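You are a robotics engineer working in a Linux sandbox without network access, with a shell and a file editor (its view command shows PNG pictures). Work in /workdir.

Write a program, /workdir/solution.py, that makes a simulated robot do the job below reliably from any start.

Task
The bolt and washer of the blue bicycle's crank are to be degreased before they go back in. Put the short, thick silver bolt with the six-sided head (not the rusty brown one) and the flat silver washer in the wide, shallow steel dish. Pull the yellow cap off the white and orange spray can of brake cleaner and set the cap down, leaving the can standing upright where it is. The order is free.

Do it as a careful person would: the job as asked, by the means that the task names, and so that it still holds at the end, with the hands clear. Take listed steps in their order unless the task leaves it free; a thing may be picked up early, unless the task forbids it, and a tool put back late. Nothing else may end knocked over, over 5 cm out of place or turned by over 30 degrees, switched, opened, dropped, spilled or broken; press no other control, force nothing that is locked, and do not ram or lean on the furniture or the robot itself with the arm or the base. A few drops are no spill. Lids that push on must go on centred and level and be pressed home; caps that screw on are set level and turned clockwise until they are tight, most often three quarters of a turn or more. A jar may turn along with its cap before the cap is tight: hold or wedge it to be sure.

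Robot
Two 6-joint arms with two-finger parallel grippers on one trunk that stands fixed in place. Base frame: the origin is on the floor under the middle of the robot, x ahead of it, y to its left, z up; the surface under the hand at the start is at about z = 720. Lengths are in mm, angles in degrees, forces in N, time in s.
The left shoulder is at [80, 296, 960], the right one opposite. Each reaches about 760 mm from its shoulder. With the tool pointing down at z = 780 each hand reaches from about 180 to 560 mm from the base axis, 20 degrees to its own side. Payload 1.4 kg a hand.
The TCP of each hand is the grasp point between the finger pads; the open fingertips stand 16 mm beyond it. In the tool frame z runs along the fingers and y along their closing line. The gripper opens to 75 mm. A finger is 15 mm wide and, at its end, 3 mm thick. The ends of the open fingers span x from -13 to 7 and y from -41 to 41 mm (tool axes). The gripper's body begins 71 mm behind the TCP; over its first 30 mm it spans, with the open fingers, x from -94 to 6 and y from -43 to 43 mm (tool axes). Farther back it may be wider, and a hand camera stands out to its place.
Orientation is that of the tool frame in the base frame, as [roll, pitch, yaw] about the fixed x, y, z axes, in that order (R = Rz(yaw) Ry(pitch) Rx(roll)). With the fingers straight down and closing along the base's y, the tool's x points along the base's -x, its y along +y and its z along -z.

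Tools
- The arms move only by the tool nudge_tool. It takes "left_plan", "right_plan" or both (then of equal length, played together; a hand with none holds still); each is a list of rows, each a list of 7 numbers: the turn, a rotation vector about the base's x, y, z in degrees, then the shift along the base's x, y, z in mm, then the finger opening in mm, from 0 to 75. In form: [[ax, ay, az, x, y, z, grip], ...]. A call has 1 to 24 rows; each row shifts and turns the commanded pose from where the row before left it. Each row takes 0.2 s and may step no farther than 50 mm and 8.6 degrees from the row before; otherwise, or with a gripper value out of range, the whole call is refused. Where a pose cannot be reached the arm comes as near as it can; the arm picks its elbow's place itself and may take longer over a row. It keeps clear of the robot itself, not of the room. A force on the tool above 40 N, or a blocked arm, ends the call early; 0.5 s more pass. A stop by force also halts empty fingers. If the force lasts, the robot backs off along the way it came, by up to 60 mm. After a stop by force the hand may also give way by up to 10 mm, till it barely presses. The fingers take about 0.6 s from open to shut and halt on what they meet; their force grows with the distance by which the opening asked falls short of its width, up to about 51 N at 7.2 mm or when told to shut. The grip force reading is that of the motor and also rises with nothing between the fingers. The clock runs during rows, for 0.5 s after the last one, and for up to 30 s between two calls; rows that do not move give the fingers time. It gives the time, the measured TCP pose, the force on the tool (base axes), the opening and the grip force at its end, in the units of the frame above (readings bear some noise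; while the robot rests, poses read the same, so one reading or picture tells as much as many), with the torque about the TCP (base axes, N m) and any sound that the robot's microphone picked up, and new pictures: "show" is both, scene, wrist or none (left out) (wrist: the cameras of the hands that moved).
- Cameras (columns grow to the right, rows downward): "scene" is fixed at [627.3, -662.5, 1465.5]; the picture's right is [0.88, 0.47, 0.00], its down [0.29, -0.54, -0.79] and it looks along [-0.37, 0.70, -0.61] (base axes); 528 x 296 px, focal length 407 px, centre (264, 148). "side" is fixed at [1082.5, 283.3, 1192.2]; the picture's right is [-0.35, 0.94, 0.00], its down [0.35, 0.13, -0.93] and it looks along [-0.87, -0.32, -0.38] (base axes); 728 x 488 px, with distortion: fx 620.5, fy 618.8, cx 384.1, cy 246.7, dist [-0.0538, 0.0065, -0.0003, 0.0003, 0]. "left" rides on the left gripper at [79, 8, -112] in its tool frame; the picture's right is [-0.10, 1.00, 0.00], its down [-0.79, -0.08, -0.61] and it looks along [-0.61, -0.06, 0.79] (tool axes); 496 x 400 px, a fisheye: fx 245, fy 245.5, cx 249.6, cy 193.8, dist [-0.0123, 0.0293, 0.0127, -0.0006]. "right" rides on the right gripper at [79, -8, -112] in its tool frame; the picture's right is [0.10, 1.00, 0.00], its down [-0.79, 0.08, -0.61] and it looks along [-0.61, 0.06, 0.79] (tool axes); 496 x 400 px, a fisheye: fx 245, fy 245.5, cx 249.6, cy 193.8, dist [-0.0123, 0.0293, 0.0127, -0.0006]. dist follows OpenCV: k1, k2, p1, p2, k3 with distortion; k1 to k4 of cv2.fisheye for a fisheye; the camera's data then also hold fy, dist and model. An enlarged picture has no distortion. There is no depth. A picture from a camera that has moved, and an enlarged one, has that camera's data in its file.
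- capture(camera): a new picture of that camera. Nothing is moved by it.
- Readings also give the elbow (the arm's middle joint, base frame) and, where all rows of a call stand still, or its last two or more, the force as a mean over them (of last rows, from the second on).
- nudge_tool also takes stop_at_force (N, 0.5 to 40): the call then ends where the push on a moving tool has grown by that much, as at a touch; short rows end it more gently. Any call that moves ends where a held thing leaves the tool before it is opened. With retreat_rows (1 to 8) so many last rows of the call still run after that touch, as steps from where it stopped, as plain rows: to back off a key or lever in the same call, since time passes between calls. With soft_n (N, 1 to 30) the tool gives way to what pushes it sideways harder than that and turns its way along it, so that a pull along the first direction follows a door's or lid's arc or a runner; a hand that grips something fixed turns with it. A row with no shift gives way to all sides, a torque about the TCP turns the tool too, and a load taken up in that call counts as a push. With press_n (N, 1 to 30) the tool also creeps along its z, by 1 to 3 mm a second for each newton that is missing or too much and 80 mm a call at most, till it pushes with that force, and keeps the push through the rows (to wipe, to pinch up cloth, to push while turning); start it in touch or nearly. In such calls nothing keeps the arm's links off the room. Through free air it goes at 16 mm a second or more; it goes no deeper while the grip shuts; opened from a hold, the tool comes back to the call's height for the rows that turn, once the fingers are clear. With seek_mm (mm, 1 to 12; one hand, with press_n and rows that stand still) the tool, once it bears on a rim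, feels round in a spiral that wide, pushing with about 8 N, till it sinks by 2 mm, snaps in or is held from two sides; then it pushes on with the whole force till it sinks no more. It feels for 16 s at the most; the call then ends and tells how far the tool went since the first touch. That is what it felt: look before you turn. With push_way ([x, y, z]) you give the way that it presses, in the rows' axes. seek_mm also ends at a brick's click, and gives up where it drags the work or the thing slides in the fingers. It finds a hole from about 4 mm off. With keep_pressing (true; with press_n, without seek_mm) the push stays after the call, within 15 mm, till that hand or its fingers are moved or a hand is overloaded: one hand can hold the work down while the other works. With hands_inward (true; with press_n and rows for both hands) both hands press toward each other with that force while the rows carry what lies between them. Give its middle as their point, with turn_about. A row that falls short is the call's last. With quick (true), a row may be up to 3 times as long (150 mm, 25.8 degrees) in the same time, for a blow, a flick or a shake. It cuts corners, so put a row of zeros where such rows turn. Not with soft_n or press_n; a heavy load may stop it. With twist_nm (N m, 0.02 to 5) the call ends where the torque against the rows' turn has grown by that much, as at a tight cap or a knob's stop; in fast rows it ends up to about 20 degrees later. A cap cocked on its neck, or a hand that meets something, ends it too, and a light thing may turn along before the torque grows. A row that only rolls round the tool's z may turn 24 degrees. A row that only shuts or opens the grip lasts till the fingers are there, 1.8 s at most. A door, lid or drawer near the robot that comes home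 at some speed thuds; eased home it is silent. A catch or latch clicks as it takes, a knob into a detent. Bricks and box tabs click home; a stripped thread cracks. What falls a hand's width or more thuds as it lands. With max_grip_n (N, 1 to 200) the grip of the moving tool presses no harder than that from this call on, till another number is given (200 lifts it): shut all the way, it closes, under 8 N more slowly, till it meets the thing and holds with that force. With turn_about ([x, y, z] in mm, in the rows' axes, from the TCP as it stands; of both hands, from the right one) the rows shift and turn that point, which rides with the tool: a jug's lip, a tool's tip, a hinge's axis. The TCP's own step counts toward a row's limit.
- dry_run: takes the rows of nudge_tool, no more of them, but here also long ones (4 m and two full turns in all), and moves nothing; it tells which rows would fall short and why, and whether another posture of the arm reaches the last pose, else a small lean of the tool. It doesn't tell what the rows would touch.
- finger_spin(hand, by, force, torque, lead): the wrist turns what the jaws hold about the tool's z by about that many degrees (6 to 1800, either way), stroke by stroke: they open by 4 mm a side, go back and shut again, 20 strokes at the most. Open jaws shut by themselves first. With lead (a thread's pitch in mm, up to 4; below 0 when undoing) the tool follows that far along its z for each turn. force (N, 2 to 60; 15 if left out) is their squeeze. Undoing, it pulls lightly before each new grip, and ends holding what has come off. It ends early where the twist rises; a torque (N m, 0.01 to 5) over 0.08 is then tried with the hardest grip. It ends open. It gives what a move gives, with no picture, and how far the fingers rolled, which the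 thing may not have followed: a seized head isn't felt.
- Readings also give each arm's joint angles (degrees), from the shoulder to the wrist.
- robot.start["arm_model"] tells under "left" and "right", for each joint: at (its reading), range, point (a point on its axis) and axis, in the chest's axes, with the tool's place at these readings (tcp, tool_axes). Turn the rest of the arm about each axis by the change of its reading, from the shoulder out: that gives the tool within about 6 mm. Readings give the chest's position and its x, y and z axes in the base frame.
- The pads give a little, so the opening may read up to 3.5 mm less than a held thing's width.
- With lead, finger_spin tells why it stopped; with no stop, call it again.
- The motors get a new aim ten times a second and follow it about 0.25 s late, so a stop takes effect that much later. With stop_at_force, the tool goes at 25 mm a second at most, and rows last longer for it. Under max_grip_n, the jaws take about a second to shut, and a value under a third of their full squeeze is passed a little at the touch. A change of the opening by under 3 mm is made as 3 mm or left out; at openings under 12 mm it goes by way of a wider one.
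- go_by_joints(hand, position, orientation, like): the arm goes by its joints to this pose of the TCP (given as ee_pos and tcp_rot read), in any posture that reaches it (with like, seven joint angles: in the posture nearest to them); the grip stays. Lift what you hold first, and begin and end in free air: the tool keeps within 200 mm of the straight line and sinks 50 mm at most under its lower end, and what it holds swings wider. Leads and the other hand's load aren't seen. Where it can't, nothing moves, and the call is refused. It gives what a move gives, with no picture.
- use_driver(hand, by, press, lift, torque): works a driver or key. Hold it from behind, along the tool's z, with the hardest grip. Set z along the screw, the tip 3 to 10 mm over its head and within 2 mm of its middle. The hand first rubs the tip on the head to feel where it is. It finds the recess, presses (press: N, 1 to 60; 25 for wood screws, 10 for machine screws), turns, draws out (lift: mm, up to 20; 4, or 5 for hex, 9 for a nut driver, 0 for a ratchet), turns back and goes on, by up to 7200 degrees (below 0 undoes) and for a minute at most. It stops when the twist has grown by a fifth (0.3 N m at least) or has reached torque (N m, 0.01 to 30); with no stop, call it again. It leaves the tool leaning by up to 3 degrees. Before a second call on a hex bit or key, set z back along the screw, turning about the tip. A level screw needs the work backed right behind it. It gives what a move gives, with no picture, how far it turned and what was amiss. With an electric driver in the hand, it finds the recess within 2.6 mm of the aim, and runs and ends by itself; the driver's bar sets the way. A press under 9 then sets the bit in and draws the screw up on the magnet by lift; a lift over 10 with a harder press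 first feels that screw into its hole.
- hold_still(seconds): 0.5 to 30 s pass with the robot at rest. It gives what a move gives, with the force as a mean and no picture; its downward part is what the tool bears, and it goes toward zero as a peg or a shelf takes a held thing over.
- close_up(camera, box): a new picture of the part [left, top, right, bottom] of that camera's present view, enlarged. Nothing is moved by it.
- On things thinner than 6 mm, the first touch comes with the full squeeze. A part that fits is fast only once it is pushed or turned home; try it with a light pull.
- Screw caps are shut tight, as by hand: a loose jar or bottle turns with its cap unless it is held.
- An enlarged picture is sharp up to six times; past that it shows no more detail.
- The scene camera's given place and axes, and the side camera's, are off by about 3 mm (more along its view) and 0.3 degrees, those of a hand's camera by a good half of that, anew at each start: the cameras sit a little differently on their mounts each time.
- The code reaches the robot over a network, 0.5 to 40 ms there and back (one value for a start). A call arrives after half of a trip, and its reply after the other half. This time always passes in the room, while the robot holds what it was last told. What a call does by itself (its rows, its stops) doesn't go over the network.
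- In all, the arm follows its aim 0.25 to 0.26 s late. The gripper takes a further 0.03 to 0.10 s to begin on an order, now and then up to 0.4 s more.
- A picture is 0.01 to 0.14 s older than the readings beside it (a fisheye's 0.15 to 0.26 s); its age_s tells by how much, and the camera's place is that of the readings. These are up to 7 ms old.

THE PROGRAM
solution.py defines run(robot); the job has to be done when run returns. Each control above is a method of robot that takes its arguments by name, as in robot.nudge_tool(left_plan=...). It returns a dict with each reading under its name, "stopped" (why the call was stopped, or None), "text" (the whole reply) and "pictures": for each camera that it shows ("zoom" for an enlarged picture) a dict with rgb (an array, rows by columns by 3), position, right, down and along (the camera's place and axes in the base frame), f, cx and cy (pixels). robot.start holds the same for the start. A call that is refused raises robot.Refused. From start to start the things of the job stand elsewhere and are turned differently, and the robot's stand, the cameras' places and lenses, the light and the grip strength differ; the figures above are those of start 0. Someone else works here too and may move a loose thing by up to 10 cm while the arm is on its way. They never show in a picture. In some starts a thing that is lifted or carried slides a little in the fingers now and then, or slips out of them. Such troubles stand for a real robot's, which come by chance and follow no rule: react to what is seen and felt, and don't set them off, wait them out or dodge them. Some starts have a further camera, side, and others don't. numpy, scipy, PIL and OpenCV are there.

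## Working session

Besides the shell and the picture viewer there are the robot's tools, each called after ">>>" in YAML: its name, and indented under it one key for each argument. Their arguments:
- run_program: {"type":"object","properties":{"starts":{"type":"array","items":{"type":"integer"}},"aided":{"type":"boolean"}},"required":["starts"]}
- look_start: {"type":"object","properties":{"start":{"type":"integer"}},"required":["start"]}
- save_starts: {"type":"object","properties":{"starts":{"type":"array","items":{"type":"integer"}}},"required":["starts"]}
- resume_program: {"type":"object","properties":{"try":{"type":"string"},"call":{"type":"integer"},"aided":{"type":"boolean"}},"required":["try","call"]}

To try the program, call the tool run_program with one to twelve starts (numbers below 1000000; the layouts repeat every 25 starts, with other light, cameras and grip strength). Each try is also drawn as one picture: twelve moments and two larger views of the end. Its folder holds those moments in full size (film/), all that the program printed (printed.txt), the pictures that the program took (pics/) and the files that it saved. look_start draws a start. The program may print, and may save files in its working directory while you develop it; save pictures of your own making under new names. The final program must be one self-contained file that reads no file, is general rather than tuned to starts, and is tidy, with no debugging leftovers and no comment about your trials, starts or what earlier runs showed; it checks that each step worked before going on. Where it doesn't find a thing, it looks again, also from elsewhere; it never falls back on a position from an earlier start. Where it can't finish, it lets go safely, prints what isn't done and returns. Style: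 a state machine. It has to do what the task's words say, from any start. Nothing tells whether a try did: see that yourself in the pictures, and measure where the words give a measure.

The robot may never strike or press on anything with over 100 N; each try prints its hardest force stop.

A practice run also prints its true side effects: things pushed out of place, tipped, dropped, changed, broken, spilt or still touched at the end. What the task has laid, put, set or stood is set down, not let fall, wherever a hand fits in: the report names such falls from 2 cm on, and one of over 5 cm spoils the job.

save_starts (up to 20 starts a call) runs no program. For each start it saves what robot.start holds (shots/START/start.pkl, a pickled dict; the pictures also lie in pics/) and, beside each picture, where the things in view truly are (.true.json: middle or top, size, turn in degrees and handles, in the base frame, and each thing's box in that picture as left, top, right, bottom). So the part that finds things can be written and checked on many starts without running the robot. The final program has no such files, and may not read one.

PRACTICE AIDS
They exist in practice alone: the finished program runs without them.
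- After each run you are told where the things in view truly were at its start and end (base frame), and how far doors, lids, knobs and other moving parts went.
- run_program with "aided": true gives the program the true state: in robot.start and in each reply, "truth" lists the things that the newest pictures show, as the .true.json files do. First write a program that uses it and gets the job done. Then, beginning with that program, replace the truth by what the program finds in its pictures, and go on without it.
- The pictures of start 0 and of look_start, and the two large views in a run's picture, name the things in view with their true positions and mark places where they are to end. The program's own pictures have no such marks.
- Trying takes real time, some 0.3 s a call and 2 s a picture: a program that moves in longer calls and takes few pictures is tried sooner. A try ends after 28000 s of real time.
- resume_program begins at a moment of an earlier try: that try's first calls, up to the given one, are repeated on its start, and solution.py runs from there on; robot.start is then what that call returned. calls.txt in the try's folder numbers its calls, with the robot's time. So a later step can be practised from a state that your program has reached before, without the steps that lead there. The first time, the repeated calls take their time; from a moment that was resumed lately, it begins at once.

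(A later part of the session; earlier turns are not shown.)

```bash
cd /workdir && f=runs/046_start137/trace.txt; grep -n "heard" $f | cut -c1-130; awk -F'[[ ]' '$2>=570 && $2<=597' $f | grep -vE "creep|route|track|locate" | grep -E "STATE|sight|option|seek|down|dest| 3 " | cut -c1-130 | tail -14; ls runs/046_start137/pics | grep -E "^(59[2-9]|6[012][0-9])_.*png" | tr '\n' ' '
```

```text
634:[472 465]    nudge left 3 [623.   25.2 927.8] F [13.6 -2.8 -1.9] w 64.60 g 50.20  heard: pop
635:[472 465]    nudge right 3 [613.   12.3 823.5] F [-2.3 -0.1  4.3] w 64.90 g 51.40  heard: pop
[578 561] down [-0.56  0.67 -0.58  0.06  0.11 -0.02]
[579 562]    nudge left 3 [649.6  28.6 891.6] F [-7.8  2.5 -0.4] w 65.30 g 51.00 
[579 562] STATE lift_cap
[580 563]    nudge left 3 [649.2  28.2 892.1] F [-3.2  2.5 -1.5] w 65.30 g 50.90 
[581 564]    nudge left 3 [645.5  30.3 895. ] F [ 3.1 -2.1 -2.5] w 65.30 g 51.00 
[582 566]    nudge left 3 [643.6  33.1 897.4] F [-3.1  1.4 -2.6] w 65.30 g 51.20 
[583 567]    nudge left 3 [645.1  32.4 905.2] F [-2.1 -0.6 -1.7] w 64.90 g 50.70 
[584 568]    nudge left 3 [644.1  33.1 908.4] F [ 3.3 -1.6 -0.7] w 64.90 g 50.00 
[585 569]    nudge left 3 [646.   31.5 919.5] F [ 1.6 -0.6 -1. ] w 64.90 g 50.70 
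[586 570]    nudge left 3 [647.3  31.2 930.1] F [-2.9  2.5 -1.7] w 64.90 g 50.20 
[587 571]    nudge left 3 [646.7  31.7 935.9] F [-2.4  1.4 -2. ] w 64.90 g 50.60 
[588 572]    nudge left 3 [645.6  31.3 945.2] F [-4.6  2.8 -2.5] w 64.90 g 50.20 
[592 578] STATE carry
[594 578] destination [513.37  63.61 761.72 -28.54  49.7    0.  ]
611_left.png 612_scene.png 614_left.png 615_scene.png 617_left.png 618_scene.png 
```

```bash
cd /workdir; wc -l parts/*; cat dev/build.sh; cat parts/40_arm.py
```

```text
  114 parts/10_geometry.py
  231 parts/20_pictures.py
  317 parts/30_finding.py
  273 parts/40_arm.py
   86 parts/50_rig.py
  228 parts/55_room.py
  589 parts/60_job.py
 1838 total
#!/bin/bash
# dev/build.sh [final] [extra.py]
cd /workdir
if [ "$1" = final ]; then cat parts/*.py | grep -v '#DBG$' > solution.py
else cat parts/*.py dev/harness.py $1 > solution.py; fi
python3 -m py_compile solution.py && wc -l solution.py
# ---------------------------------------------------------------------------------- the arms

FINGER_PROFILE = ((16, -5, 3), (8, -12, 5), (-2, -21, 7), (-13, -31, 12), (-25, -42, 18),
                  (-36, -55, 23), (-45, -72, 28), (-52, -94, 29))
HAND_BALLS = np.array(
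    [(x, y, z, 0) for x in np.linspace(-94, 7, 7) for y in np.linspace(-45, 45, 7) for z in (-55, -82)]
    + [(-88, 0, -98, 16), (-44, 0, -95, 32), (-44, 0, -120, 32), (88, 0, -120, 19)]
    + [(x, 0, -121, 8) for x in (0, 20, 40, 60)], float)


def finger_points(opening, side):
    """Points on one finger in the tool frame; its profile gives (z, least x, thickness)."""
    return np.array([(x, side * (opening / 2 + y), z) for z, least, thick in FINGER_PROFILE
                     for x in np.linspace(least, 7, int((7 - least) / 14) + 2) for y in (0, thick)])


def hand_parts(opening):
    palm = HAND_BALLS[HAND_BALLS[:, 3] == 0, :3]
    stem = np.vstack([circle(32, 12) + (-44, 0, z) for z in (-82, -100, -130, -160)])
    fingers = [finger_points(opening, side) for side in (-1, 1)]
    return [palm, stem] + [f[f[:, 2] >= -13] for f in fingers] + [f[f[:, 2] <= -13] for f in fingers]


def hand_balls(opening):
    """Balls (x, y, z, radius) that hold the hand, the fingers last, in the tool frame."""
    fingers = np.vstack([finger_points(opening, side) for side in (-1, 1)])
    return np.vstack([HAND_BALLS, np.pad(fingers, ((0, 0), (0, 1)))])


def pinching(point, angles, depth):
    """Stances with these angles in which the lowest depth mm of the fingers flank a point."""
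    x, z = np.mgrid[-21:6.6:0.25, -2:16.1:0.25]
    blade = x >= np.interp(z, *np.array(FINGER_PROFILE)[::-1, :2].T)
    tilts, index = np.unique(np.radians(angles[:, 1]), return_inverse=True)
    sin, cos = np.sin(tilts)[:, None], np.cos(tilts)[:, None]
    ahead, up = z[blade] * sin - x[blade] * cos, -z[blade] * cos - x[blade] * sin
    low = up < up.min(1, keepdims=True) + depth
    ahead, up, lean = ((ahead * low).sum(1) / low.sum(1))[index], up.min(1)[index], np.radians(angles[:, 2])
    stances = np.column_stack([np.tile(point, (len(angles), 1)), angles])
    return shifted(stances, ahead=-ahead, aside=up * np.sin(lean), up=-up * np.cos(lean))


class Kinematics:
    """A six-joint arm: a turntable, three pitch joints, then the wrist's yaw and roll."""

    JOINTS = [0, 1, 3, 4, 5, 6]
    SQUARE = np.array([0.0, 0.0, 90.0, 0.0, 90.0, 0.0])

    def __init__(self, model, chest):
        self.at = np.array(model["at"])[self.JOINTS]
        self.limits = np.array(model["range"])[self.JOINTS]
        self.pivots = np.array(model["point"])[self.JOINTS] + chest
        self.axes = np.array(model["axis"])[self.JOINTS]
        self.tool = pose(Rotation.from_matrix(np.array(model["tool_axes"]).T).as_matrix(),
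                         np.array(model["tcp"]) + chest)
        links = self.links(self.SQUARE[None])[:, 0]
        pivots = np.array([carry(link, pivot[None])[0] for link, pivot in zip(links, self.pivots)])
        axes = np.einsum("nij,nj->ni", links[:, :3, :3], self.axes)
        flat = pivots[:, 0] + 1j * pivots[:, 2]
        self.base = pivots[0, :2]
        self.shoulder = flat[1] - self.base[0]
        self.upper, self.fore = flat[2] - flat[1], flat[3] - flat[2]
        self.stretched = self.SQUARE[2] + np.degrees(np.angle(self.fore / self.upper))
        self.wrist_length = pivots[4, 0] - pivots[3, 0]
        self.wrist = carry(np.linalg.inv(links[5] @ self.tool), np.r_[pivots[4, :2], pivots[5, 2]][None])
        self.signs = np.sign([axes[0, 2], axes[1, 1], axes[2, 1], axes[3, 1], axes[4, 2], axes[5, 0]])

    def links(self, joints):
        frame, frames = np.eye(4), []
        for pivot, axis, change in zip(self.pivots, self.axes, (joints - self.at).T):
            rotation = turn(change[:, None] * axis)
            frame = frame @ pose(rotation, pivot - rotation @ pivot)
            frames.append(frame)
        return np.array(frames)

    def forward(self, joints):
        return self.links(joints)[5] @ self.tool

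    def levers(self, joints):
        """The TCP's shift (m) and turn (radians) for each radian of each joint."""
        links = self.links(joints[None])[:, 0]
        pivots = carry(links, self.pivots[:, None])[:, 0]
        axes = np.einsum("nij,nj->ni", links[:, :3, :3], self.axes)
        return np.hstack([np.cross(axes, (links[5] @ self.tool)[:3, 3] - pivots) / 1000, axes])

    def inverse(self, frames):
        """The joints for these tool poses, and balls that hold the arm; it stretches toward what is too far."""
        wrist = carry(frames, self.wrist)[:, 0]
        outward = wrist[:, 0] - self.base[0] + 1j * (wrist[:, 1] - self.base[1])
        swing = np.angle(outward)
        local = np.swapaxes(turn(np.outer(np.degrees(swing), [0, 0, 1])), 1, 2) @ frames[:, :3, :3]
        pitch, yaw = np.arctan2(-local[:, 2, 2], local[:, 0, 2]), np.arcsin(np.clip(local[:, 1, 2], -1, 1))
        roll = np.arctan2(local[:, 1, 0], local[:, 1, 1])
        forward = np.exp(-1j * pitch)
        hand = abs(outward) + 1j * wrist[:, 2]
        span = hand - self.wrist_length * forward - self.shoulder
        upper, fore = abs(self.upper), abs(self.fore)
        cosine = (upper ** 2 + abs(span) ** 2 - fore ** 2) / (2 * upper * abs(span))
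        elbow = upper * np.exp(1j * (np.angle(span) + np.arccos(np.clip(cosine, -1, 1))))
        first, second = -np.angle(elbow / self.upper), -np.angle((span - elbow) / self.fore)
        angles = np.column_stack([swing, first, second - first, pitch - second, yaw, roll])
        middles = [hand, hand + 45j * forward, hand - self.wrist_length * forward / 2]
        middles += [self.shoulder + elbow + share * (span - elbow) for share in (1, 0.8, 0.6, 0.4, 0.2, 0)]
        middles = np.column_stack(middles)
        level = middles.real * np.exp(1j * swing)[:, None]
        radii = np.broadcast_to([38.0, 44.0, 42.0, 50.0] + [42.0] * 5, level.shape)
        balls = np.stack([level.real + self.base[0], level.imag + self.base[1], middles.imag, radii], -1)
        return self.SQUARE + self.signs * np.degrees(angles), balls


class Arm:
    """One arm: its readings, what the pictures tell of their error, and its moves."""

    PRIOR = np.r_[[3.0] * 6, [0.4] * 3, 6.0, 6.0, 1.5]
    STIFFNESS = np.array([80.0, 80.0, 80.0, 10.0, 10.0, 10.0])
    PIVOT = pose(np.eye(3), [450.0, 0.0, TABLE])

    def __init__(self, rig, name):
        start = rig.robot.start
        self.rig, self.name, self.side = rig, name, 1 if name == "left" else -1
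        self.model = Kinematics(start["arm_model"][name], np.array(start["chest position"]))
        self.mount = np.linalg.inv(self.reading) @ View(start["pictures"][name]).pose
        self.offsets, self.frame = np.zeros(6), np.eye(4)
        self.sightings = []
        self.aim, self.grip = self.modelled, OPEN
        self.load = np.zeros((0, 4))

    @property
    def reading(self):
        angles = self.rig.state[self.name + "_tcp_rot"]
        return pose(Rotation.from_euler("xyz", angles, degrees=True).as_matrix(),
                    self.rig.state[self.name + "_ee_pos"])

    @property
    def width(self):
        return self.rig.state[self.name + "_gripper_width"]

    @property
    def holds(self):
        return len(self.load) > 0 and self.width > 0.7

    @property
    def joints(self):
        return self.model.inverse(self.reading[None])[0][0]

    @property
    def modelled(self):
        return self.model.forward(self.joints[None])[0]

    @property
    def pose(self):
        return self.frame @ self.model.forward(self.joints[None] + self.offsets)[0]

    @property
    def stance(self):
        return pose_stance(self.pose)

    def learn(self, true_pose):
        """Fit the joints' offsets to all sightings, and make the newest one hold exactly."""
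        self.sightings.append((self.joints, true_pose))
        joints, seen = (np.array(column) for column in zip(*self.sightings))

        def misfit(errors):
            frame = moved(self.PIVOT, errors[6:]) @ np.linalg.inv(self.PIVOT)
            expected = frame @ self.model.forward(joints + errors[:6])
            return np.r_[(expected - seen)[:, :3, 3].ravel(), 4 * turn_between(seen, expected).ravel(),
                         errors / self.PRIOR]

        self.offsets = least_squares(misfit, np.r_[self.offsets, np.zeros(6)], loss="soft_l1").x[:6]
        self.frame = true_pose @ np.linalg.inv(self.model.forward(joints[-1:] + self.offsets)[0])

    def remount(self, error):
        """Take the camera to sit elsewhere on the hand, by this much in the tool frame."""
        self.mount = pose(np.eye(3), error) @ self.mount
        if self.sightings:
            self.sightings = [(joints, seen @ pose(np.eye(3), -error)) for joints, seen in self.sightings]
            self.frame = self.pose @ pose(np.eye(3), -error) @ np.linalg.inv(self.pose) @ self.frame

    def solve(self, frames):
        """For true poses: the joints to ask for, how far they are from any limit, the arm's balls."""
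        joints, balls = self.model.inverse(np.linalg.inv(self.frame) @ frames)
        joints = joints - self.offsets
        spare = np.minimum(joints - self.model.limits[:, 0], self.model.limits[:, 1] - joints).min(1)
        balls[..., :3] = carry(self.frame, balls[..., :3])
        return joints, np.minimum(spare, (joints[:, 2] - self.model.stretched - 12) / 2), balls

    def balls(self, frames, opening):
        """Balls that hold the arm, the hand and its load at these poses, and the joints' leeway."""
        _, leeway, arm = self.solve(frames)
        hand = np.vstack([hand_balls(opening), self.load])
        radii = np.broadcast_to(hand[:, 3:], (len(frames), len(hand), 1))
        return np.concatenate([arm, np.dstack([carry(frames, hand[:, :3]), radii])], 1), leeway

    def lowest(self, stances, opening):
        """The height of the lowest point of the fingers and their load in these stances."""
        points = np.vstack([hand_balls(opening)[len(HAND_BALLS):], self.load])[:, :3]
        return carry(stance_pose(stances), points)[..., 2].min(1)

    def rows(self, start, joints, step):
        """Rows that lead from a pose, given as the readings do, through these postures."""
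        rows = []
        for frame in self.model.forward(joints):
            change = np.r_[turn_between(start, frame), frame[:3, 3] - start[:3, 3]]
            count = int(max(np.linalg.norm(change[:3]) / 7, np.linalg.norm(change[3:]) / step)) + 1
            rows += [np.r_[change / count, self.grip].tolist()] * count
            start = frame
        return rows

    def still(self, count):
        return [[0.0] * 6 + [float(self.grip)]] * count

    def play(self, rows, **options):
        for first in range(0, len(rows), 24):
            self.rig.nudge({self: rows[first:first + 24]}, **options)

    def move(self, stances, step=30.0):
        self.play(self.rows(self.aim, self.solve(stance_pose(np.atleast_2d(stances)))[0], step) + self.still(1))
        if np.linalg.norm((self.aim - self.modelled)[:3, 3]) > 30:
            raise Trouble(f"the {self.name} hand fell short of its place")

    def creep(self, stance, way=-UP, beyond=0.0):
        """Close in on the stance along a way, or pass it by beyond; tell whether the hand met something.

        The steps never turn back, so the joints' friction stays on one side, and each of them
        takes up a part of the error across the way.
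        """
        goal, distances = stance_pose(stance), []
        for _ in range(40):
            here = self.pose
            error, twist = goal[:3, 3] - here[:3, 3], turn_between(here, goal)
            distances.append(error @ way)
            trace("creep", self.name, error, twist)  #DBG
            if distances[-1] + beyond < 0.8:
                return False
            if len(distances) > 3 and distances[-4] - distances[-1] < 1.2:
                return True
            ahead = min(np.clip(distances[-1] / 3, 2.5, 8.0), max(distances[-1] + beyond, 1.5))
            across = error - distances[-1] * way
            change = np.r_[0.5 * twist * (abs(twist) > 0.8), ahead * way + 0.6 * across]
            self.play(self.rows(self.modelled, self.solve(moved(here, change)[None])[0], 5.0) + self.still(1))
        raise Trouble(f"the {self.name} hand does not get to its place")

    def strained(self, joints, up=0.0, pitch=0.0):
        """What to ask of the soft joints to push up (N) and twist about y (N m) from this posture."""
        asked = joints + np.degrees(self.model.levers(joints) @ [0, 0, up, 0, pitch, 0] / self.STIFFNESS)
        return np.clip(asked, self.model.limits[:, 0] + 1, self.model.limits[:, 1] - 1)

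    def lead(self, joints, asked):
        """How far ahead of the TCP its command lies; the robot takes too much of that for a blocked arm."""
        return np.linalg.norm(np.subtract(*self.model.forward(np.array([asked, joints]))[:, :3, 3]))

    def press(self, force):
        """Stay in place and press down with this force."""
        self.rig.ask({self: self.strained(self.joints, -force)})

        if opening != self.grip:
            self.grip = opening
            self.play(self.still(3))

    def take(self, points, grasp):
        """Count these points as the hand's load; grasp is the pose in which it gripped them."""
        self.load = np.pad(carry(np.linalg.inv(grasp), points), ((0, 0), (0, 1)))

    def let_go(self, opening):
        """Stop pressing, open the fingers and tell where the load is."""
        place = carry(self.pose, self.load[:, :3]).mean(0) if len(self.load) else self.pose[:3, 3]
        self.load = self.load[:0]
        self.press(0.0)
        self.set_grip(opening)
        return place
```

```bash
cd /workdir; cat parts/60_job.py
```

```text
# ---------------------------------------------------------------------------------- the job

LOOKOUTS = ((300, 300, 965, 0, 10, 0), (330, 150, 965, -20, 15, 0), (450, 220, 965, -10, 30, 0))
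FURTHER_LOOKOUTS = ((540, 170, 965, -60, 40, 0), (400, 380, 965, 15, 20, 0), (250, 170, 965, -40, 0, 0))
REST = (290, 400, 985, 0, 5, 0)
CRUISE = TABLE + 225
NEWS = 0.4
OPENINGS = {"washer": 38.0, "bolt": 38.0, "cap": OPEN}
PINCHES = {"washer": (1.0, 2.0), "bolt": (7.0, 9.0), "cap": (12.0, 20.0)}
WIDTHS = {"washer": (0.7, 27), "bolt": (10, 27), "cap": (55, 70)}
HOLD_HEIGHT, HOLD_TILT, HOLD_BACK = 102.0, 79.0, 11.0
PULL_HEIGHT, PULL_BACK, MOST_SKEW = 159.0, 3.5, 44.0
PULLS, MOST_LEAD, LIFT = (4, 6, 8, 10, 12, 14, 16, 18, 6, 18, 6, 20), 88.0, 68.0
TASKS = {"washer": "the washer is not set down in the dish", "bolt": "the bolt is not set down in the dish",
         "cap": "the cap is not off the can and set down"}
MOST_TRIES, MOST_STEPS = 7, 250


def own(arm, stance):
    """A stance of the left arm, mirrored for the right one."""
    return np.array(stance, float) * (1, arm.side, 1, arm.side, 1, arm.side)


def fan(arm, point, turns, tilts, leans=(0,)):
    """All these angles of a stance; turns count from the way in which the arm reaches out to the point."""
    bearing = np.degrees(np.arctan2(*(point[:2] - arm.model.base)[::-1]))
    return np.array(list(itertools.product(turns, tilts, leans)), float) + (bearing, 0, 0)


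class Job:
    """The state machine: each state is a method that does one step and returns the next state."""

    def __init__(self, robot):
        self.rig = Rig(robot)
        self.room = Room(self.rig)
        self.things, self.last_seen = self.room.things, {}
        self.done, self.fallen, self.unsure, self.tries = set(), set(), [], dict.fromkeys(TASKS, 0)
        self.task, self.arm, self.holder = "washer", self.rig.left, self.rig.right
        self.stance = self.hold = self.tilt = None
        self.landings = 0

    def run(self):
        state = self.calibrate
        for step in range(MOST_STEPS + 3):
            trace("STATE", state.__name__)  #DBG
            try:
                state = (state if step < MOST_STEPS else self.finish)()
            except (Trouble, self.rig.robot.Refused, *BAD_DATA) as trouble:
                if not isinstance(trouble, Trouble): print(traceback.format_exc()[-900:])  #DBG
                print(f"{state.__name__}: {trouble}")
                trace("TROUBLE", trouble)  #DBG
                state = self.recover
            if state is None:
                break
        for task in TASKS:
            if task not in self.done:
                print("Not done:", TASKS[task])

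    # ------------------------------------------------------------------ going and looking

    def go(self, arm, stance):
        """Take the hand to the stance; down among the things it keeps an eye on them on its way."""
        route = self.room.route(arm, stance)
        while len(route) > 7 and route[4:, 2].min() < CRUISE - 20:
            arm.move(route[:5])
            route = route[5:]
            if arm.stance[2] < CRUISE + 20:
                self.watch(arm)
                if self.room.clearance(arm, route, arm.width)[0].min() < 5:
                    raise Trouble(f"the way of the {arm.name} hand is no longer clear")
        arm.move(route)

    def rest(self, arm):
        if np.linalg.norm(arm.stance[:3] - own(arm, REST)[:3]) > 30:
            self.go(arm, own(arm, REST))

    def go_above(self, arm, stance, back=0.0):
        """Go as near as the arm gets to a place over the stance that is higher than all things."""
        above = shifted((*stance[:2], CRUISE, stance[3], min(stance[4], 50), stance[5]), ahead=-back)
        options = np.vstack([above, between(above, own(arm, REST))])
        gaps, leeway = self.room.clearance(arm, options, arm.width)
        self.go(arm, options[np.argmax((gaps > 18) & (leeway > 8))])

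    def track(self, name, views):
        """Follow a large thing that someone may move; tell whether it stands where it stood."""
        place = self.things[name].place
        shape, views = self.room.shape_of(name, place), [self.room.unobstructed(view, name) for view in views]
        found, share = follow(views, shape, place, 12)
        trace("track", name, found, share)  #DBG
        if found.fit < shape.least_fit and share > 0.5:
            other = follow_far(views, shape, place)
            trace("track elsewhere", name, other)  #DBG
            found = other if other.fit > max(found.fit + 0.1, shape.least_fit) else found
        if found.fit < shape.least_fit:
            return share < 0.8 or found.fit > shape.least_fit / 2
        self.room.shift(name, found)
        return apart(found.place, place) < 8

    def watch(self, arm):
        """Take new pictures, and bring the places of the hand, the can and the dish up to date."""
        for _ in range(4):
            view = self.rig.look(arm)
            views = [view] * view.located + [self.rig.scene_view()]
            self.unsure = [name for name in ("can", "dish") if name in self.things and not self.track(name, views)]
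            keep("watch", views=views, things=dict(self.things), poses=[(a.pose, a.width) for a in self.rig.arms], capped=self.room.capped)  #DBG
            if not self.unsure:
                break
        return view

    def still_clear(self, arm, stance, opening, working_on):
        if self.unsure:
            raise Trouble(f"the {self.unsure[0]} is not where it was")
        return self.room.clearance(arm, stance, opening, working_on, alone=True)[0][0] > 2

    def sight(self, view, spread=0):
        """Find the task's thing at its known place or within spread of it, in a view of the working hand."""
        place = self.things[self.task].place
        views = [view] if self.task == "cap" else self.rig.hand_tiles(self.arm, view, around(place, spread + 9), 3)
        places = grid(around(place, spread), 22).reshape(-1, 3) + (11, 11, 0) if spread else [place]
        found = self.room.best_fit(self.task, views, places, 30)
        trace("sight", self.task, found, found.place - place, len(views))  #DBG
        keep("sight", views=views, found=found, name=self.task)  #DBG
        if found.fit < LOOSE[self.task].least_fit:
            raise Trouble(f"the {self.task} is not where it was")
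        self.things[self.task] = found
        return found

    def aim(self):
        """Aim the stance at the task's thing; tell whether things still lie as it was planned for."""
        before, view = self.things[self.task], self.watch(self.arm)
        found = self.sight(view) if self.room.in_sight(view, before.place, 7.0) else self.things[self.task]
        self.stance[:3] += found.place - before.place
        return (self.still_clear(self.arm, self.stance, self.arm.grip, self.task)
                and np.linalg.norm(found.place - before.place) < 12 and abs(found.axis @ before.axis) > 0.9)

    def missing(self):
        wanted = ["can", "dish"] + [task for task in TASKS if task not in self.done and self.tries[task] < MOST_TRIES]
        return [name for name in wanted if name not in self.things and (name != "cap" or not self.room.capped)]

    def find(self, name, views, effort):
        """The named thing's sure fit, or None. One that got away lies where the top has changed."""
        shape, top = self.room.shape_of(name, np.zeros(3)), self.rig.map
        news = np.maximum(top.changes(), top.bumps() * (effort > 2)) * self.room.unclaimed(top.points, but="dish")
        places = likely_places(views, shape, WORK_AREA, 3, self.room.unclaimed)
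        if name in LOOSE:
            last = self.last_seen.get(name, places[0])
            ranks = np.where(news > NEWS, news - 0.001 * apart(top.points, last), -np.inf)
            places += [last, *peaks(ranks, top.points, 8 * effort, shape.size)]

        def doubt(found):
            if top.highest(news, found.place, shape.size / 2)[0] > NEWS:
                return 0.0
            return 0.08 if abs(found.axis[2]) > 0.9 else 1.0

        found = self.room.best_fit(name, views, places, 40, 2, doubt)
        trace("seek", name, found, len(places), self.room.capped)  #DBG
        return found if found.fit >= shape.least_fit else None

    def seek_on_can(self, views):
        """A cap that has slipped may sit on the can again, or lie askew on top of it."""
        can = self.things["can"].place
        found = self.room.best_fit("cap", views, [can], 32, 3, lambda found: 0.0)
        trace("seek on can", found, found.place - can)  #DBG
        if found.fit >= CAP.least_fit and self.room.on_can(found.place):
            self.room.capped = apart(found.place, can) < 5 and found.axis[2] > 0.97
            if not self.room.capped:
                self.things["cap"] = found

    def seek(self, wide, close, effort):
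        """Search the pictures for the things whose places are not known."""
        for name in ("can", "dish", *TASKS):
            if name == "cap" and name in self.missing() and "can" in self.things:
                self.seek_on_can(wide)
            if name in self.missing():
                found = self.find(name, close if name in ("washer", "bolt") else wide, effort)
                if found:
                    self.things[name] = found
                    if name in {"washer", "bolt"} - self.fallen and self.room.floor(found.place):
                        self.done.add(name)

    # ------------------------------------------------------------------ states: getting to know the room

    def calibrate(self):
        """Map the top, and find the errors of the cameras' mounts and of the joints' readings."""
        rig = self.rig
        tiles = rig.scene_tiles(WORK_AREA, 3)
        rig.map = TableMap(tiles)
        for arm in rig.arms:
            self.go(arm, own(arm, LOOKOUTS[0]))
        views = [view for view in map(rig.look, rig.arms) if view.located]
        if views:
            rig.scene_error = rig.map.scene_error(rig.scene, views)
            for tile in tiles:
                tile.pose = moved(tile.pose, rig.scene_error)
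            rig.map = TableMap(tiles)
        for arm in rig.arms:
            arm.sightings.clear()
        tips = {arm: [] for arm in rig.arms}
        for stance, arm in itertools.product(LOOKOUTS, rig.arms):
            self.go(arm, own(arm, stance))
            view = rig.look(arm)
            tips[arm].append(rig.fingertip_view(arm))
            if view.located:
                rig.map.add(view)
        for arm in rig.arms:
            trace("mount", arm.name, mount_error(tips[arm], arm.mount, arm.width))  #DBG
            arm.remount(mount_error(tips[arm], arm.mount, arm.width))
        return self.survey

    def survey(self):
        """Look over the top with both hands, from ever more places while something is missing."""
        rig, wide, close = self.rig, [], []
        rig.map.renew()
        for effort, stance in enumerate(LOOKOUTS[::-1] + FURTHER_LOOKOUTS, 2 - len(LOOKOUTS)):
            for arm in rig.arms:
                self.go(arm, own(arm, stance))
                view = self.watch(arm)
                for name in self.unsure:
                    del self.things[name]
                if view.located:
                    rig.map.add(view)
                    wide.append(view)
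                    close += rig.hand_tiles(arm, view, WORK_AREA, 3)
            if effort > 0 and close:
                if self.last_seen: keep("survey", wide=wide, close=close, unlike=rig.map.unlike.astype(np.float16), last=dict(self.last_seen), known=dict(self.things))  #DBG
                self.seek(wide + [rig.scene_view()], close, effort)
                if not self.missing():
                    break
        for task in TASKS:
            if self.lacks(task):
                self.tries[task] += 3
        return self.choose

    def lacks(self, task):
        """Whether the place of something that the task needs is not known."""
        needed = {task, "dish"} if task != "cap" else {"can"} if self.room.capped else {"can", "cap"}
        return task not in self.done and not needed <= set(self.things)

    def choose(self):
        waiting = [task for task in TASKS if task not in self.done and self.tries[task] < MOST_TRIES]
        if not waiting:
            return self.finish
        self.task = next((task for task in waiting if not self.lacks(task)), None)
        if self.task is None:
            self.task = waiting[0]
            return self.survey
        self.tries[self.task] += 1
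        return self.plan_cap if self.task == "cap" and self.room.capped else self.plan_pick

    # ------------------------------------------------------------------ states: picking a thing up

    def pinches(self, arm):
        """The stances in which the arm could pinch the task's thing, with their merits."""
        thing = self.things[self.task]
        leans = (0, -10, 10, -20, 20) if self.task == "bolt" else (0,)
        angles = fan(arm, thing.place, range(-90, 91, 10), range(0, 51, 5), leans)
        below, depth = PINCHES[self.task]
        stances = pinching(thing.place - below * UP, angles, depth)
        too_low = TABLE + self.room.floor(thing.place) - arm.lowest(stances, OPENINGS[self.task])
        stances[:, 2] += too_low.clip(min=0) * (angles[:, 2] != 0)
        merits = self.room.merit(arm, stances, OPENINGS[self.task], self.task, [(0, 32), (0, 100)])
        askew = np.maximum(abs(stance_pose(stances)[:, :2, 1] @ thing.axis[:2]) - 0.1, 0)
        return stances, merits - 250 * askew - 0.012 * (self.level_tilt(stances) - 10) ** 2 - abs(angles[:, 2])

    def level_tilt(self, stances):
        """The tilt at which the task's thing, pinched in these stances, would rest on a level top."""
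        thing, heading = self.things[self.task], np.radians(stances[..., 3])
        if self.task != "cap" or not self.room.on_can(thing.place):
            return stances[..., 4]
        forward = thing.axis[0] * np.cos(heading) + thing.axis[1] * np.sin(heading)
        return stances[..., 4] + np.degrees(np.arctan2(forward, thing.axis[2]))

    def plan_pick(self):
        """Choose the hand and its stance; one that also reaches the dish comes first."""
        options = []
        for arm in self.rig.arms:
            stances, merits = self.pinches(arm)
            if self.task != "cap":
                ends, end_merits = self.settings(arm, self.dish_spots(), range(0, 51, 5))
                change = abs(stances[:, 4, None] - ends[:, 4])
                merits += np.where(change <= 25, end_merits - 0.5 * change, -np.inf).max(1).clip(min=100)
            options.append((merits.max(), arm, stances[merits.argmax()]))
            trace("option", arm.name, float(merits.max()), stances[merits.argmax()])  #DBG
        merit, self.arm, self.stance = max(options, key=lambda option: option[0])
        if np.isinf(merit):
            raise Trouble(f"no hand can get at the {self.task}")
        return self.approach

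    def approach(self):
        arm = self.arm
        self.rest(self.rig.other(arm))
        arm.set_grip(OPENINGS[self.task])
        if arm.stance[2] > CRUISE - 50 or apart(arm.stance, self.stance) > 80:
            self.go_above(arm, self.stance)
            self.watch(arm)
            if not self.still_clear(arm, self.stance, arm.grip, self.task):
                return self.plan_pick
        for height in (100, 60 if self.task == "cap" else 32):
            self.go(arm, shifted(self.stance, up=height))
            if not self.aim():
                return self.plan_pick
        self.landings = 0
        return self.descend

    def descend(self):
        """Lower the open fingers about the thing; the washer needs them on the top and abreast of its middle."""
        arm = self.arm
        arm.creep(shifted(self.stance, up=45 if self.task == "cap" else 14))
        if not self.aim():
            return self.plan_pick
        if arm.creep(self.stance, beyond=8.0 if self.task == "washer" else 0.0):
            arm.press(3.0)
        self.landings += 1
        if self.task == "washer" and self.landings < 4:
            trace("landed", arm.stance - self.stance)  #DBG
            self.rig.look(arm)
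            if abs((arm.stance - self.stance)[:3] @ level_way(self.stance)) > 2.2:
                arm.move(shifted(self.stance, up=32), 8.0)
                return self.descend
        return self.pinch

    def pinch(self):
        arm = self.arm
        trace("down", arm.stance - self.stance)  #DBG
        arm.set_grip(0.0)
        least, most = WIDTHS[self.task]
        if not least < arm.width < most:
            raise Trouble(f"the fingers missed the {self.task}")
        self.tilt = self.level_tilt(self.stance)
        arm.take(LOOSE[self.task].points(self.things.pop(self.task)), stance_pose(self.stance))
        if self.task == "cap":
            return self.lift_cap
        arm.move(shifted(self.stance, up=36), 8.0)
        return self.carry

    # ------------------------------------------------------------------ states: carrying and setting down

    def settings(self, arm, spots, tilts):
        """The stances in which the arm could set its load on these spots, with their merits.

        A washer that has flipped up between the fingers is set down leaning, so that it lies flat.
        """
        by_its_faces = arm.holds and arm.width < 6
        angles = fan(arm, spots.mean(0), range(-75, 76, 15), tilts, (-18, 18) if by_its_faces else (0,))
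        stances = np.vstack([pinching(spot, angles, 4.0) for spot in spots])
        stances[:, 2] += np.repeat(spots[:, 2], len(angles)) - arm.lowest(stances, arm.width)
        return stances, self.room.merit(arm, stances, OPENINGS[self.task], self.task, [(0, 25), (0, 55)])

    def dish_spots(self):
        """Free places on the dish's floor."""
        spots = np.r_[self.things["dish"].place[:2], TABLE + DISH_FLOOR] + np.vstack([circle(16, 6), circle(30, 10)])
        return spots[self.room.unclaimed(spots, 16, but="dish")]

    def bare_spots(self, near):
        """The best few places of bare top near a point, with what speaks against each."""
        spots = grid((220, 620, -400, 400), 20).reshape(-1, 3).astype(float)
        spots = spots[self.room.unclaimed(spots, 65)]
        roughness = self.rig.map.highest(self.rig.map.unlike, spots, 48 if self.task == "cap" else 36)
        costs = 600 * np.maximum(roughness - 0.16, 0) + 0.08 * apart(spots, near)
        best = np.argsort(costs)[:40]
        return spots[best], costs[best] - costs.min()

    def destination(self):
        """Where to set the load: a part in the dish, or else where the other hand can take it over."""
        arm, tilt = self.arm, np.clip(self.tilt, 0, 85)
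        tilts = [value for value in tilt + np.arange(-35, 26, 5) if 0 <= value <= 60]
        if self.task != "cap":
            stances, merits = self.settings(arm, self.dish_spots(), [value for value in tilts if value >= tilt - 25])
            merits -= 0.5 * abs(stances[:, 4] - tilt) + 0.3 * apart(stances, self.things["dish"].place)
            if np.isfinite(merits.max()):
                return stances[merits.argmax()]
        spots, costs = self.bare_spots(arm.stance if self.task == "cap" else np.array([340.0, -20.0 * arm.side]))
        stances, merits = self.settings(arm, spots, tilts)
        merits -= 1.5 * abs(stances[:, 4] - tilt) + np.repeat(costs, len(stances) // len(spots))
        if np.isinf(merits.max()):
            raise Trouble(f"there is no place to set the {self.task} down")
        return stances[merits.argmax()]

    def check_grip(self):
        if not self.arm.holds:
            raise Trouble(f"the {self.task} slipped out of the fingers")

    def carry(self):
        arm = self.arm
        self.watch(arm)
        self.check_grip()
        goal, before = self.destination(), dict(self.things)
        trace("destination", goal)  #DBG
        self.go(arm, shifted(goal, up=45))
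        self.watch(arm)
        self.check_grip()
        stirred = any(apart(thing.place, before[name].place) > 12 for name, thing in self.things.items())
        if stirred or not self.still_clear(arm, goal, OPENINGS[self.task], self.task):
            return self.carry
        self.stance = goal
        return self.set_down

    def set_down(self):
        arm = self.arm
        if not arm.creep(self.stance, beyond=15.0) or arm.stance[2] > self.stance[2] + 22:
            raise Trouble(f"the {self.task} found no support where it should")
        trace("down", arm.stance - self.stance)  #DBG
        self.fallen.discard(self.task)
        self.things[self.task] = Found(arm.let_go(min(arm.width + 20, OPEN)), UP, 0.0)
        arm.move(shifted(arm.stance, up=75 if self.task == "cap" else 60), 10.0)
        return self.check_cap if self.task == "cap" else self.check_part

    def check_part(self):
        """See that the part lies about where it was set; a bolt may tip over and roll."""
        if self.room.floor(self.sight(self.watch(self.arm), 55).place):
            self.done.add(self.task)
        return self.choose

    # ------------------------------------------------------------------ states: the cap

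    def plan_cap(self):
        """Choose which hand holds the can and which pulls the cap; they must face each other."""
        can, options = self.things["can"].place, []
        angles = np.arange(40.0, 141.0, 4.0)
        for holder in self.rig.arms:
            puller = self.rig.other(holder)
            holds = np.array([(*can[:2], TABLE + HOLD_HEIGHT, -holder.side * angle, HOLD_TILT, 0) for angle in angles])
            holds = shifted(holds, ahead=-HOLD_BACK)
            hold_merits = self.room.merit(holder, holds, OPEN, "can", [(-35, 0), (-65, 0)])
            angle, tilt = (values.ravel() for values in np.meshgrid(angles, np.arange(35.0, 86.0, 5.0)))
            pulls = np.column_stack([-puller.side * angle, tilt, 0 * tilt])
            pulls = shifted(pinching(np.r_[can[:2], TABLE + PULL_HEIGHT], pulls, 16.0), ahead=-PULL_BACK)
            pull_merits = self.room.merit(puller, pulls, OPEN, "can", [(-35, 0), (-65, 0), (0, LIFT), (-65, LIFT)])
            skew = abs(angles[:, None] + angle - 180)
            merits = hold_merits[:, None] + pull_merits - 0.3 * abs(tilt - 50) - 0.015 * skew ** 2
            merits[skew > MOST_SKEW] = -np.inf
            hold, pull = np.unravel_index(merits.argmax(), merits.shape)
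            options.append((merits.max(), holder, holds[hold], pulls[pull]))
            trace("option", holder.name, float(merits.max()), holds[hold], pulls[pull])  #DBG
        merit, self.holder, self.hold, self.stance = max(options, key=lambda option: option[0])
        if np.isinf(merit):
            raise Trouble("the hands cannot get at the can from two sides")
        self.arm = self.rig.other(self.holder)
        return self.approach_can

    def approach_can(self):
        before = self.things["can"].place
        for arm, stance in ((self.holder, self.hold), (self.arm, self.stance)):
            self.go_above(arm, stance, back=90)
            arm.set_grip(OPEN)
            self.watch(arm)
        clear = self.still_clear(self.holder, shifted(self.hold, ahead=-65), OPEN, "can")
        if not clear or apart(self.things["can"].place, before) > 8:
            return self.plan_cap
        for stance in (self.hold, self.stance):
            stance[:3] += self.things["can"].place - before
        return self.hold_can

    def grip_can(self, arm, stance):
        """Slide the open fingers around the can or its cap, aiming by the hand's camera, and shut them."""
        place = self.things["can"].place
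        self.go(arm, shifted(stance, ahead=-65, up=8))
        for short in (38, 0):
            view = self.rig.look(arm)
            found, _ = follow([view], CAN, place, 12, 0 if view.located else 10)
            trace("aim", arm.name, view.located, found, found.place - place)  #DBG
            keep("aim", views=[view], found=found)  #DBG
            if found.fit < CAN.least_fit:
                raise Trouble("the can is not where it was")
            goal = stance + np.r_[found.place - place, 0, 0, 0]
            if arm.creep(shifted(goal, ahead=-short), level_way(stance)) and apart(arm.stance, goal) > short + 6:
                raise Trouble(f"the {arm.name} hand met something on its way to the can")
        arm.set_grip(0.0)
        if not 58 < arm.width < 70:
            raise Trouble(f"the {arm.name} hand missed the can")
        self.things["can"] = replace(found, place=np.r_[found.place[:2], place[2]])
        return self.things["can"].place - place

    def hold_can(self):
        self.rig.sounds.clear()
        self.stance[:3] += self.grip_can(self.holder, self.hold)
        return self.grip_cap

    def grip_cap(self):
        self.grip_can(self.arm, self.stance)
        return self.pull_cap

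    def pull_apart(self, postures, force):
        """Pull the cap up and hold the can down. Where the arms would give too far, they also pry."""
        for pry in np.arange(0.0, 3.0, 0.1):
            asked = {self.arm: self.arm.strained(postures[self.arm], force, pry),
                     self.holder: self.holder.strained(postures[self.holder], 1.0 - force, -pry)}
            if all(arm.lead(postures[arm], asked[arm]) < MOST_LEAD for arm in asked):
                break
        trace("pull", float(force), float(pry))  #DBG
        self.rig.ask(asked)

    def pull_cap(self):
        """Pull ever harder, and at last with tugs, till the cap gives."""
        arm, holder = self.arm, self.holder
        postures, start = {each: each.joints for each in self.rig.arms}, arm.pose
        gap = start[2, 3] - holder.pose[2, 3]
        self.room.capped = False
        for force in PULLS:
            self.pull_apart(postures, force)
            if "pop" in self.rig.sounds or arm.pose[2, 3] - holder.pose[2, 3] > gap + 12:
                break
        else:
            self.rig.ask(postures)
            raise Trouble("the cap does not come off")
        self.rig.ask({holder: holder.strained(postures[holder], -3.0)})
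        trace("pulled", float(force), arm.pose[:3, 3] - start[:3, 3])  #DBG
        cap = Found(np.r_[self.things["can"].place[:2], TABLE + CAP_FOOT + CAP_HEIGHT / 2], UP, 1.0)
        arm.take(CAP.points(cap), start)
        self.stance = pose_stance(start)
        self.tilt = self.stance[4]
        return self.lift_cap

    def lift_cap(self):
        """Raise the cap well clear of the nozzle and take it aside; then let go of the can."""
        lifted, other = shifted(self.stance, up=LIFT), self.rig.other(self.arm)
        self.arm.creep(lifted, UP)
        if self.room.on_can(lifted):
            self.arm.move(shifted(lifted, ahead=-65), 10.0)
        self.withdraw(other)
        self.rest(other)
        return self.carry

    def check_cap(self):
        """See that the cap is on the top, and that the can stands there without it."""
        self.go_above(self.arm, (*self.arm.stance[:4], 15, 0), back=60)
        views = [self.watch(self.arm), self.rig.scene_view()]
        self.sight(views[0])
        place = self.things["can"].place
        found, share = follow([self.room.unobstructed(view, "can") for view in views], BARE_CAN, place, 12)
        trace("check can", found, share)  #DBG
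        if found.fit < BARE_CAN.least_fit or shows_cap(views, place, 8):
            raise Trouble("the can is not seen standing without its cap")
        self.done.add("cap")
        return self.choose

    # ------------------------------------------------------------------ states: trouble and the end

    def withdraw(self, arm):
        """Open the hand and take it back the way it came."""
        height, over_can = arm.stance[2] - TABLE, self.room.on_can(arm.stance)
        around_can = over_can and 70 < height < 190
        arm.let_go(OPEN if around_can or arm.width > 45 else OPENINGS["bolt"])
        if around_can:
            arm.move(shifted(arm.stance, ahead=-65, up=15), 8.0)
        elif over_can or height < 70:
            arm.move(shifted(arm.stance, up=50), 8.0)

    def recover(self):
        """Free the hands, or carry on with what one still holds; then look anew for what is in doubt."""
        arm = self.arm
        arm.play(arm.still(4))
        self.withdraw(self.rig.other(arm))
        if self.stance is not None:
            self.room.shunned.append(self.stance.copy())
        if arm.holds:
            self.tries[self.task] += 1
            self.rest(self.rig.other(arm))
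            if self.tries[self.task] > MOST_TRIES:
                return self.put_down
            return self.lift_cap if self.task == "cap" and self.room.on_can(arm.stance) else self.carry
        if len(arm.load):
            self.fallen.add(self.task)
            self.last_seen[self.task] = arm.pose[:3, 3]
        self.withdraw(arm)
        for each in (arm, self.rig.other(arm)):
            self.watch(each)
            self.rest(each)
        if self.task in self.things:
            self.last_seen[self.task] = self.things.pop(self.task).place
        return self.survey if self.rig.left.sightings or self.rig.right.sightings else self.calibrate

    def put_down(self):
        """Set the load on whatever is below it."""
        arm = self.arm
        arm.creep(np.r_[arm.stance[:2], TABLE, arm.stance[3:]])
        self.withdraw(arm)
        return self.choose

    def finish(self):
        if self.arm.holds:
            return self.put_down
        for arm in self.rig.arms:
            self.rest(arm)
        return None


def run(robot):
    Job(robot).run()
```

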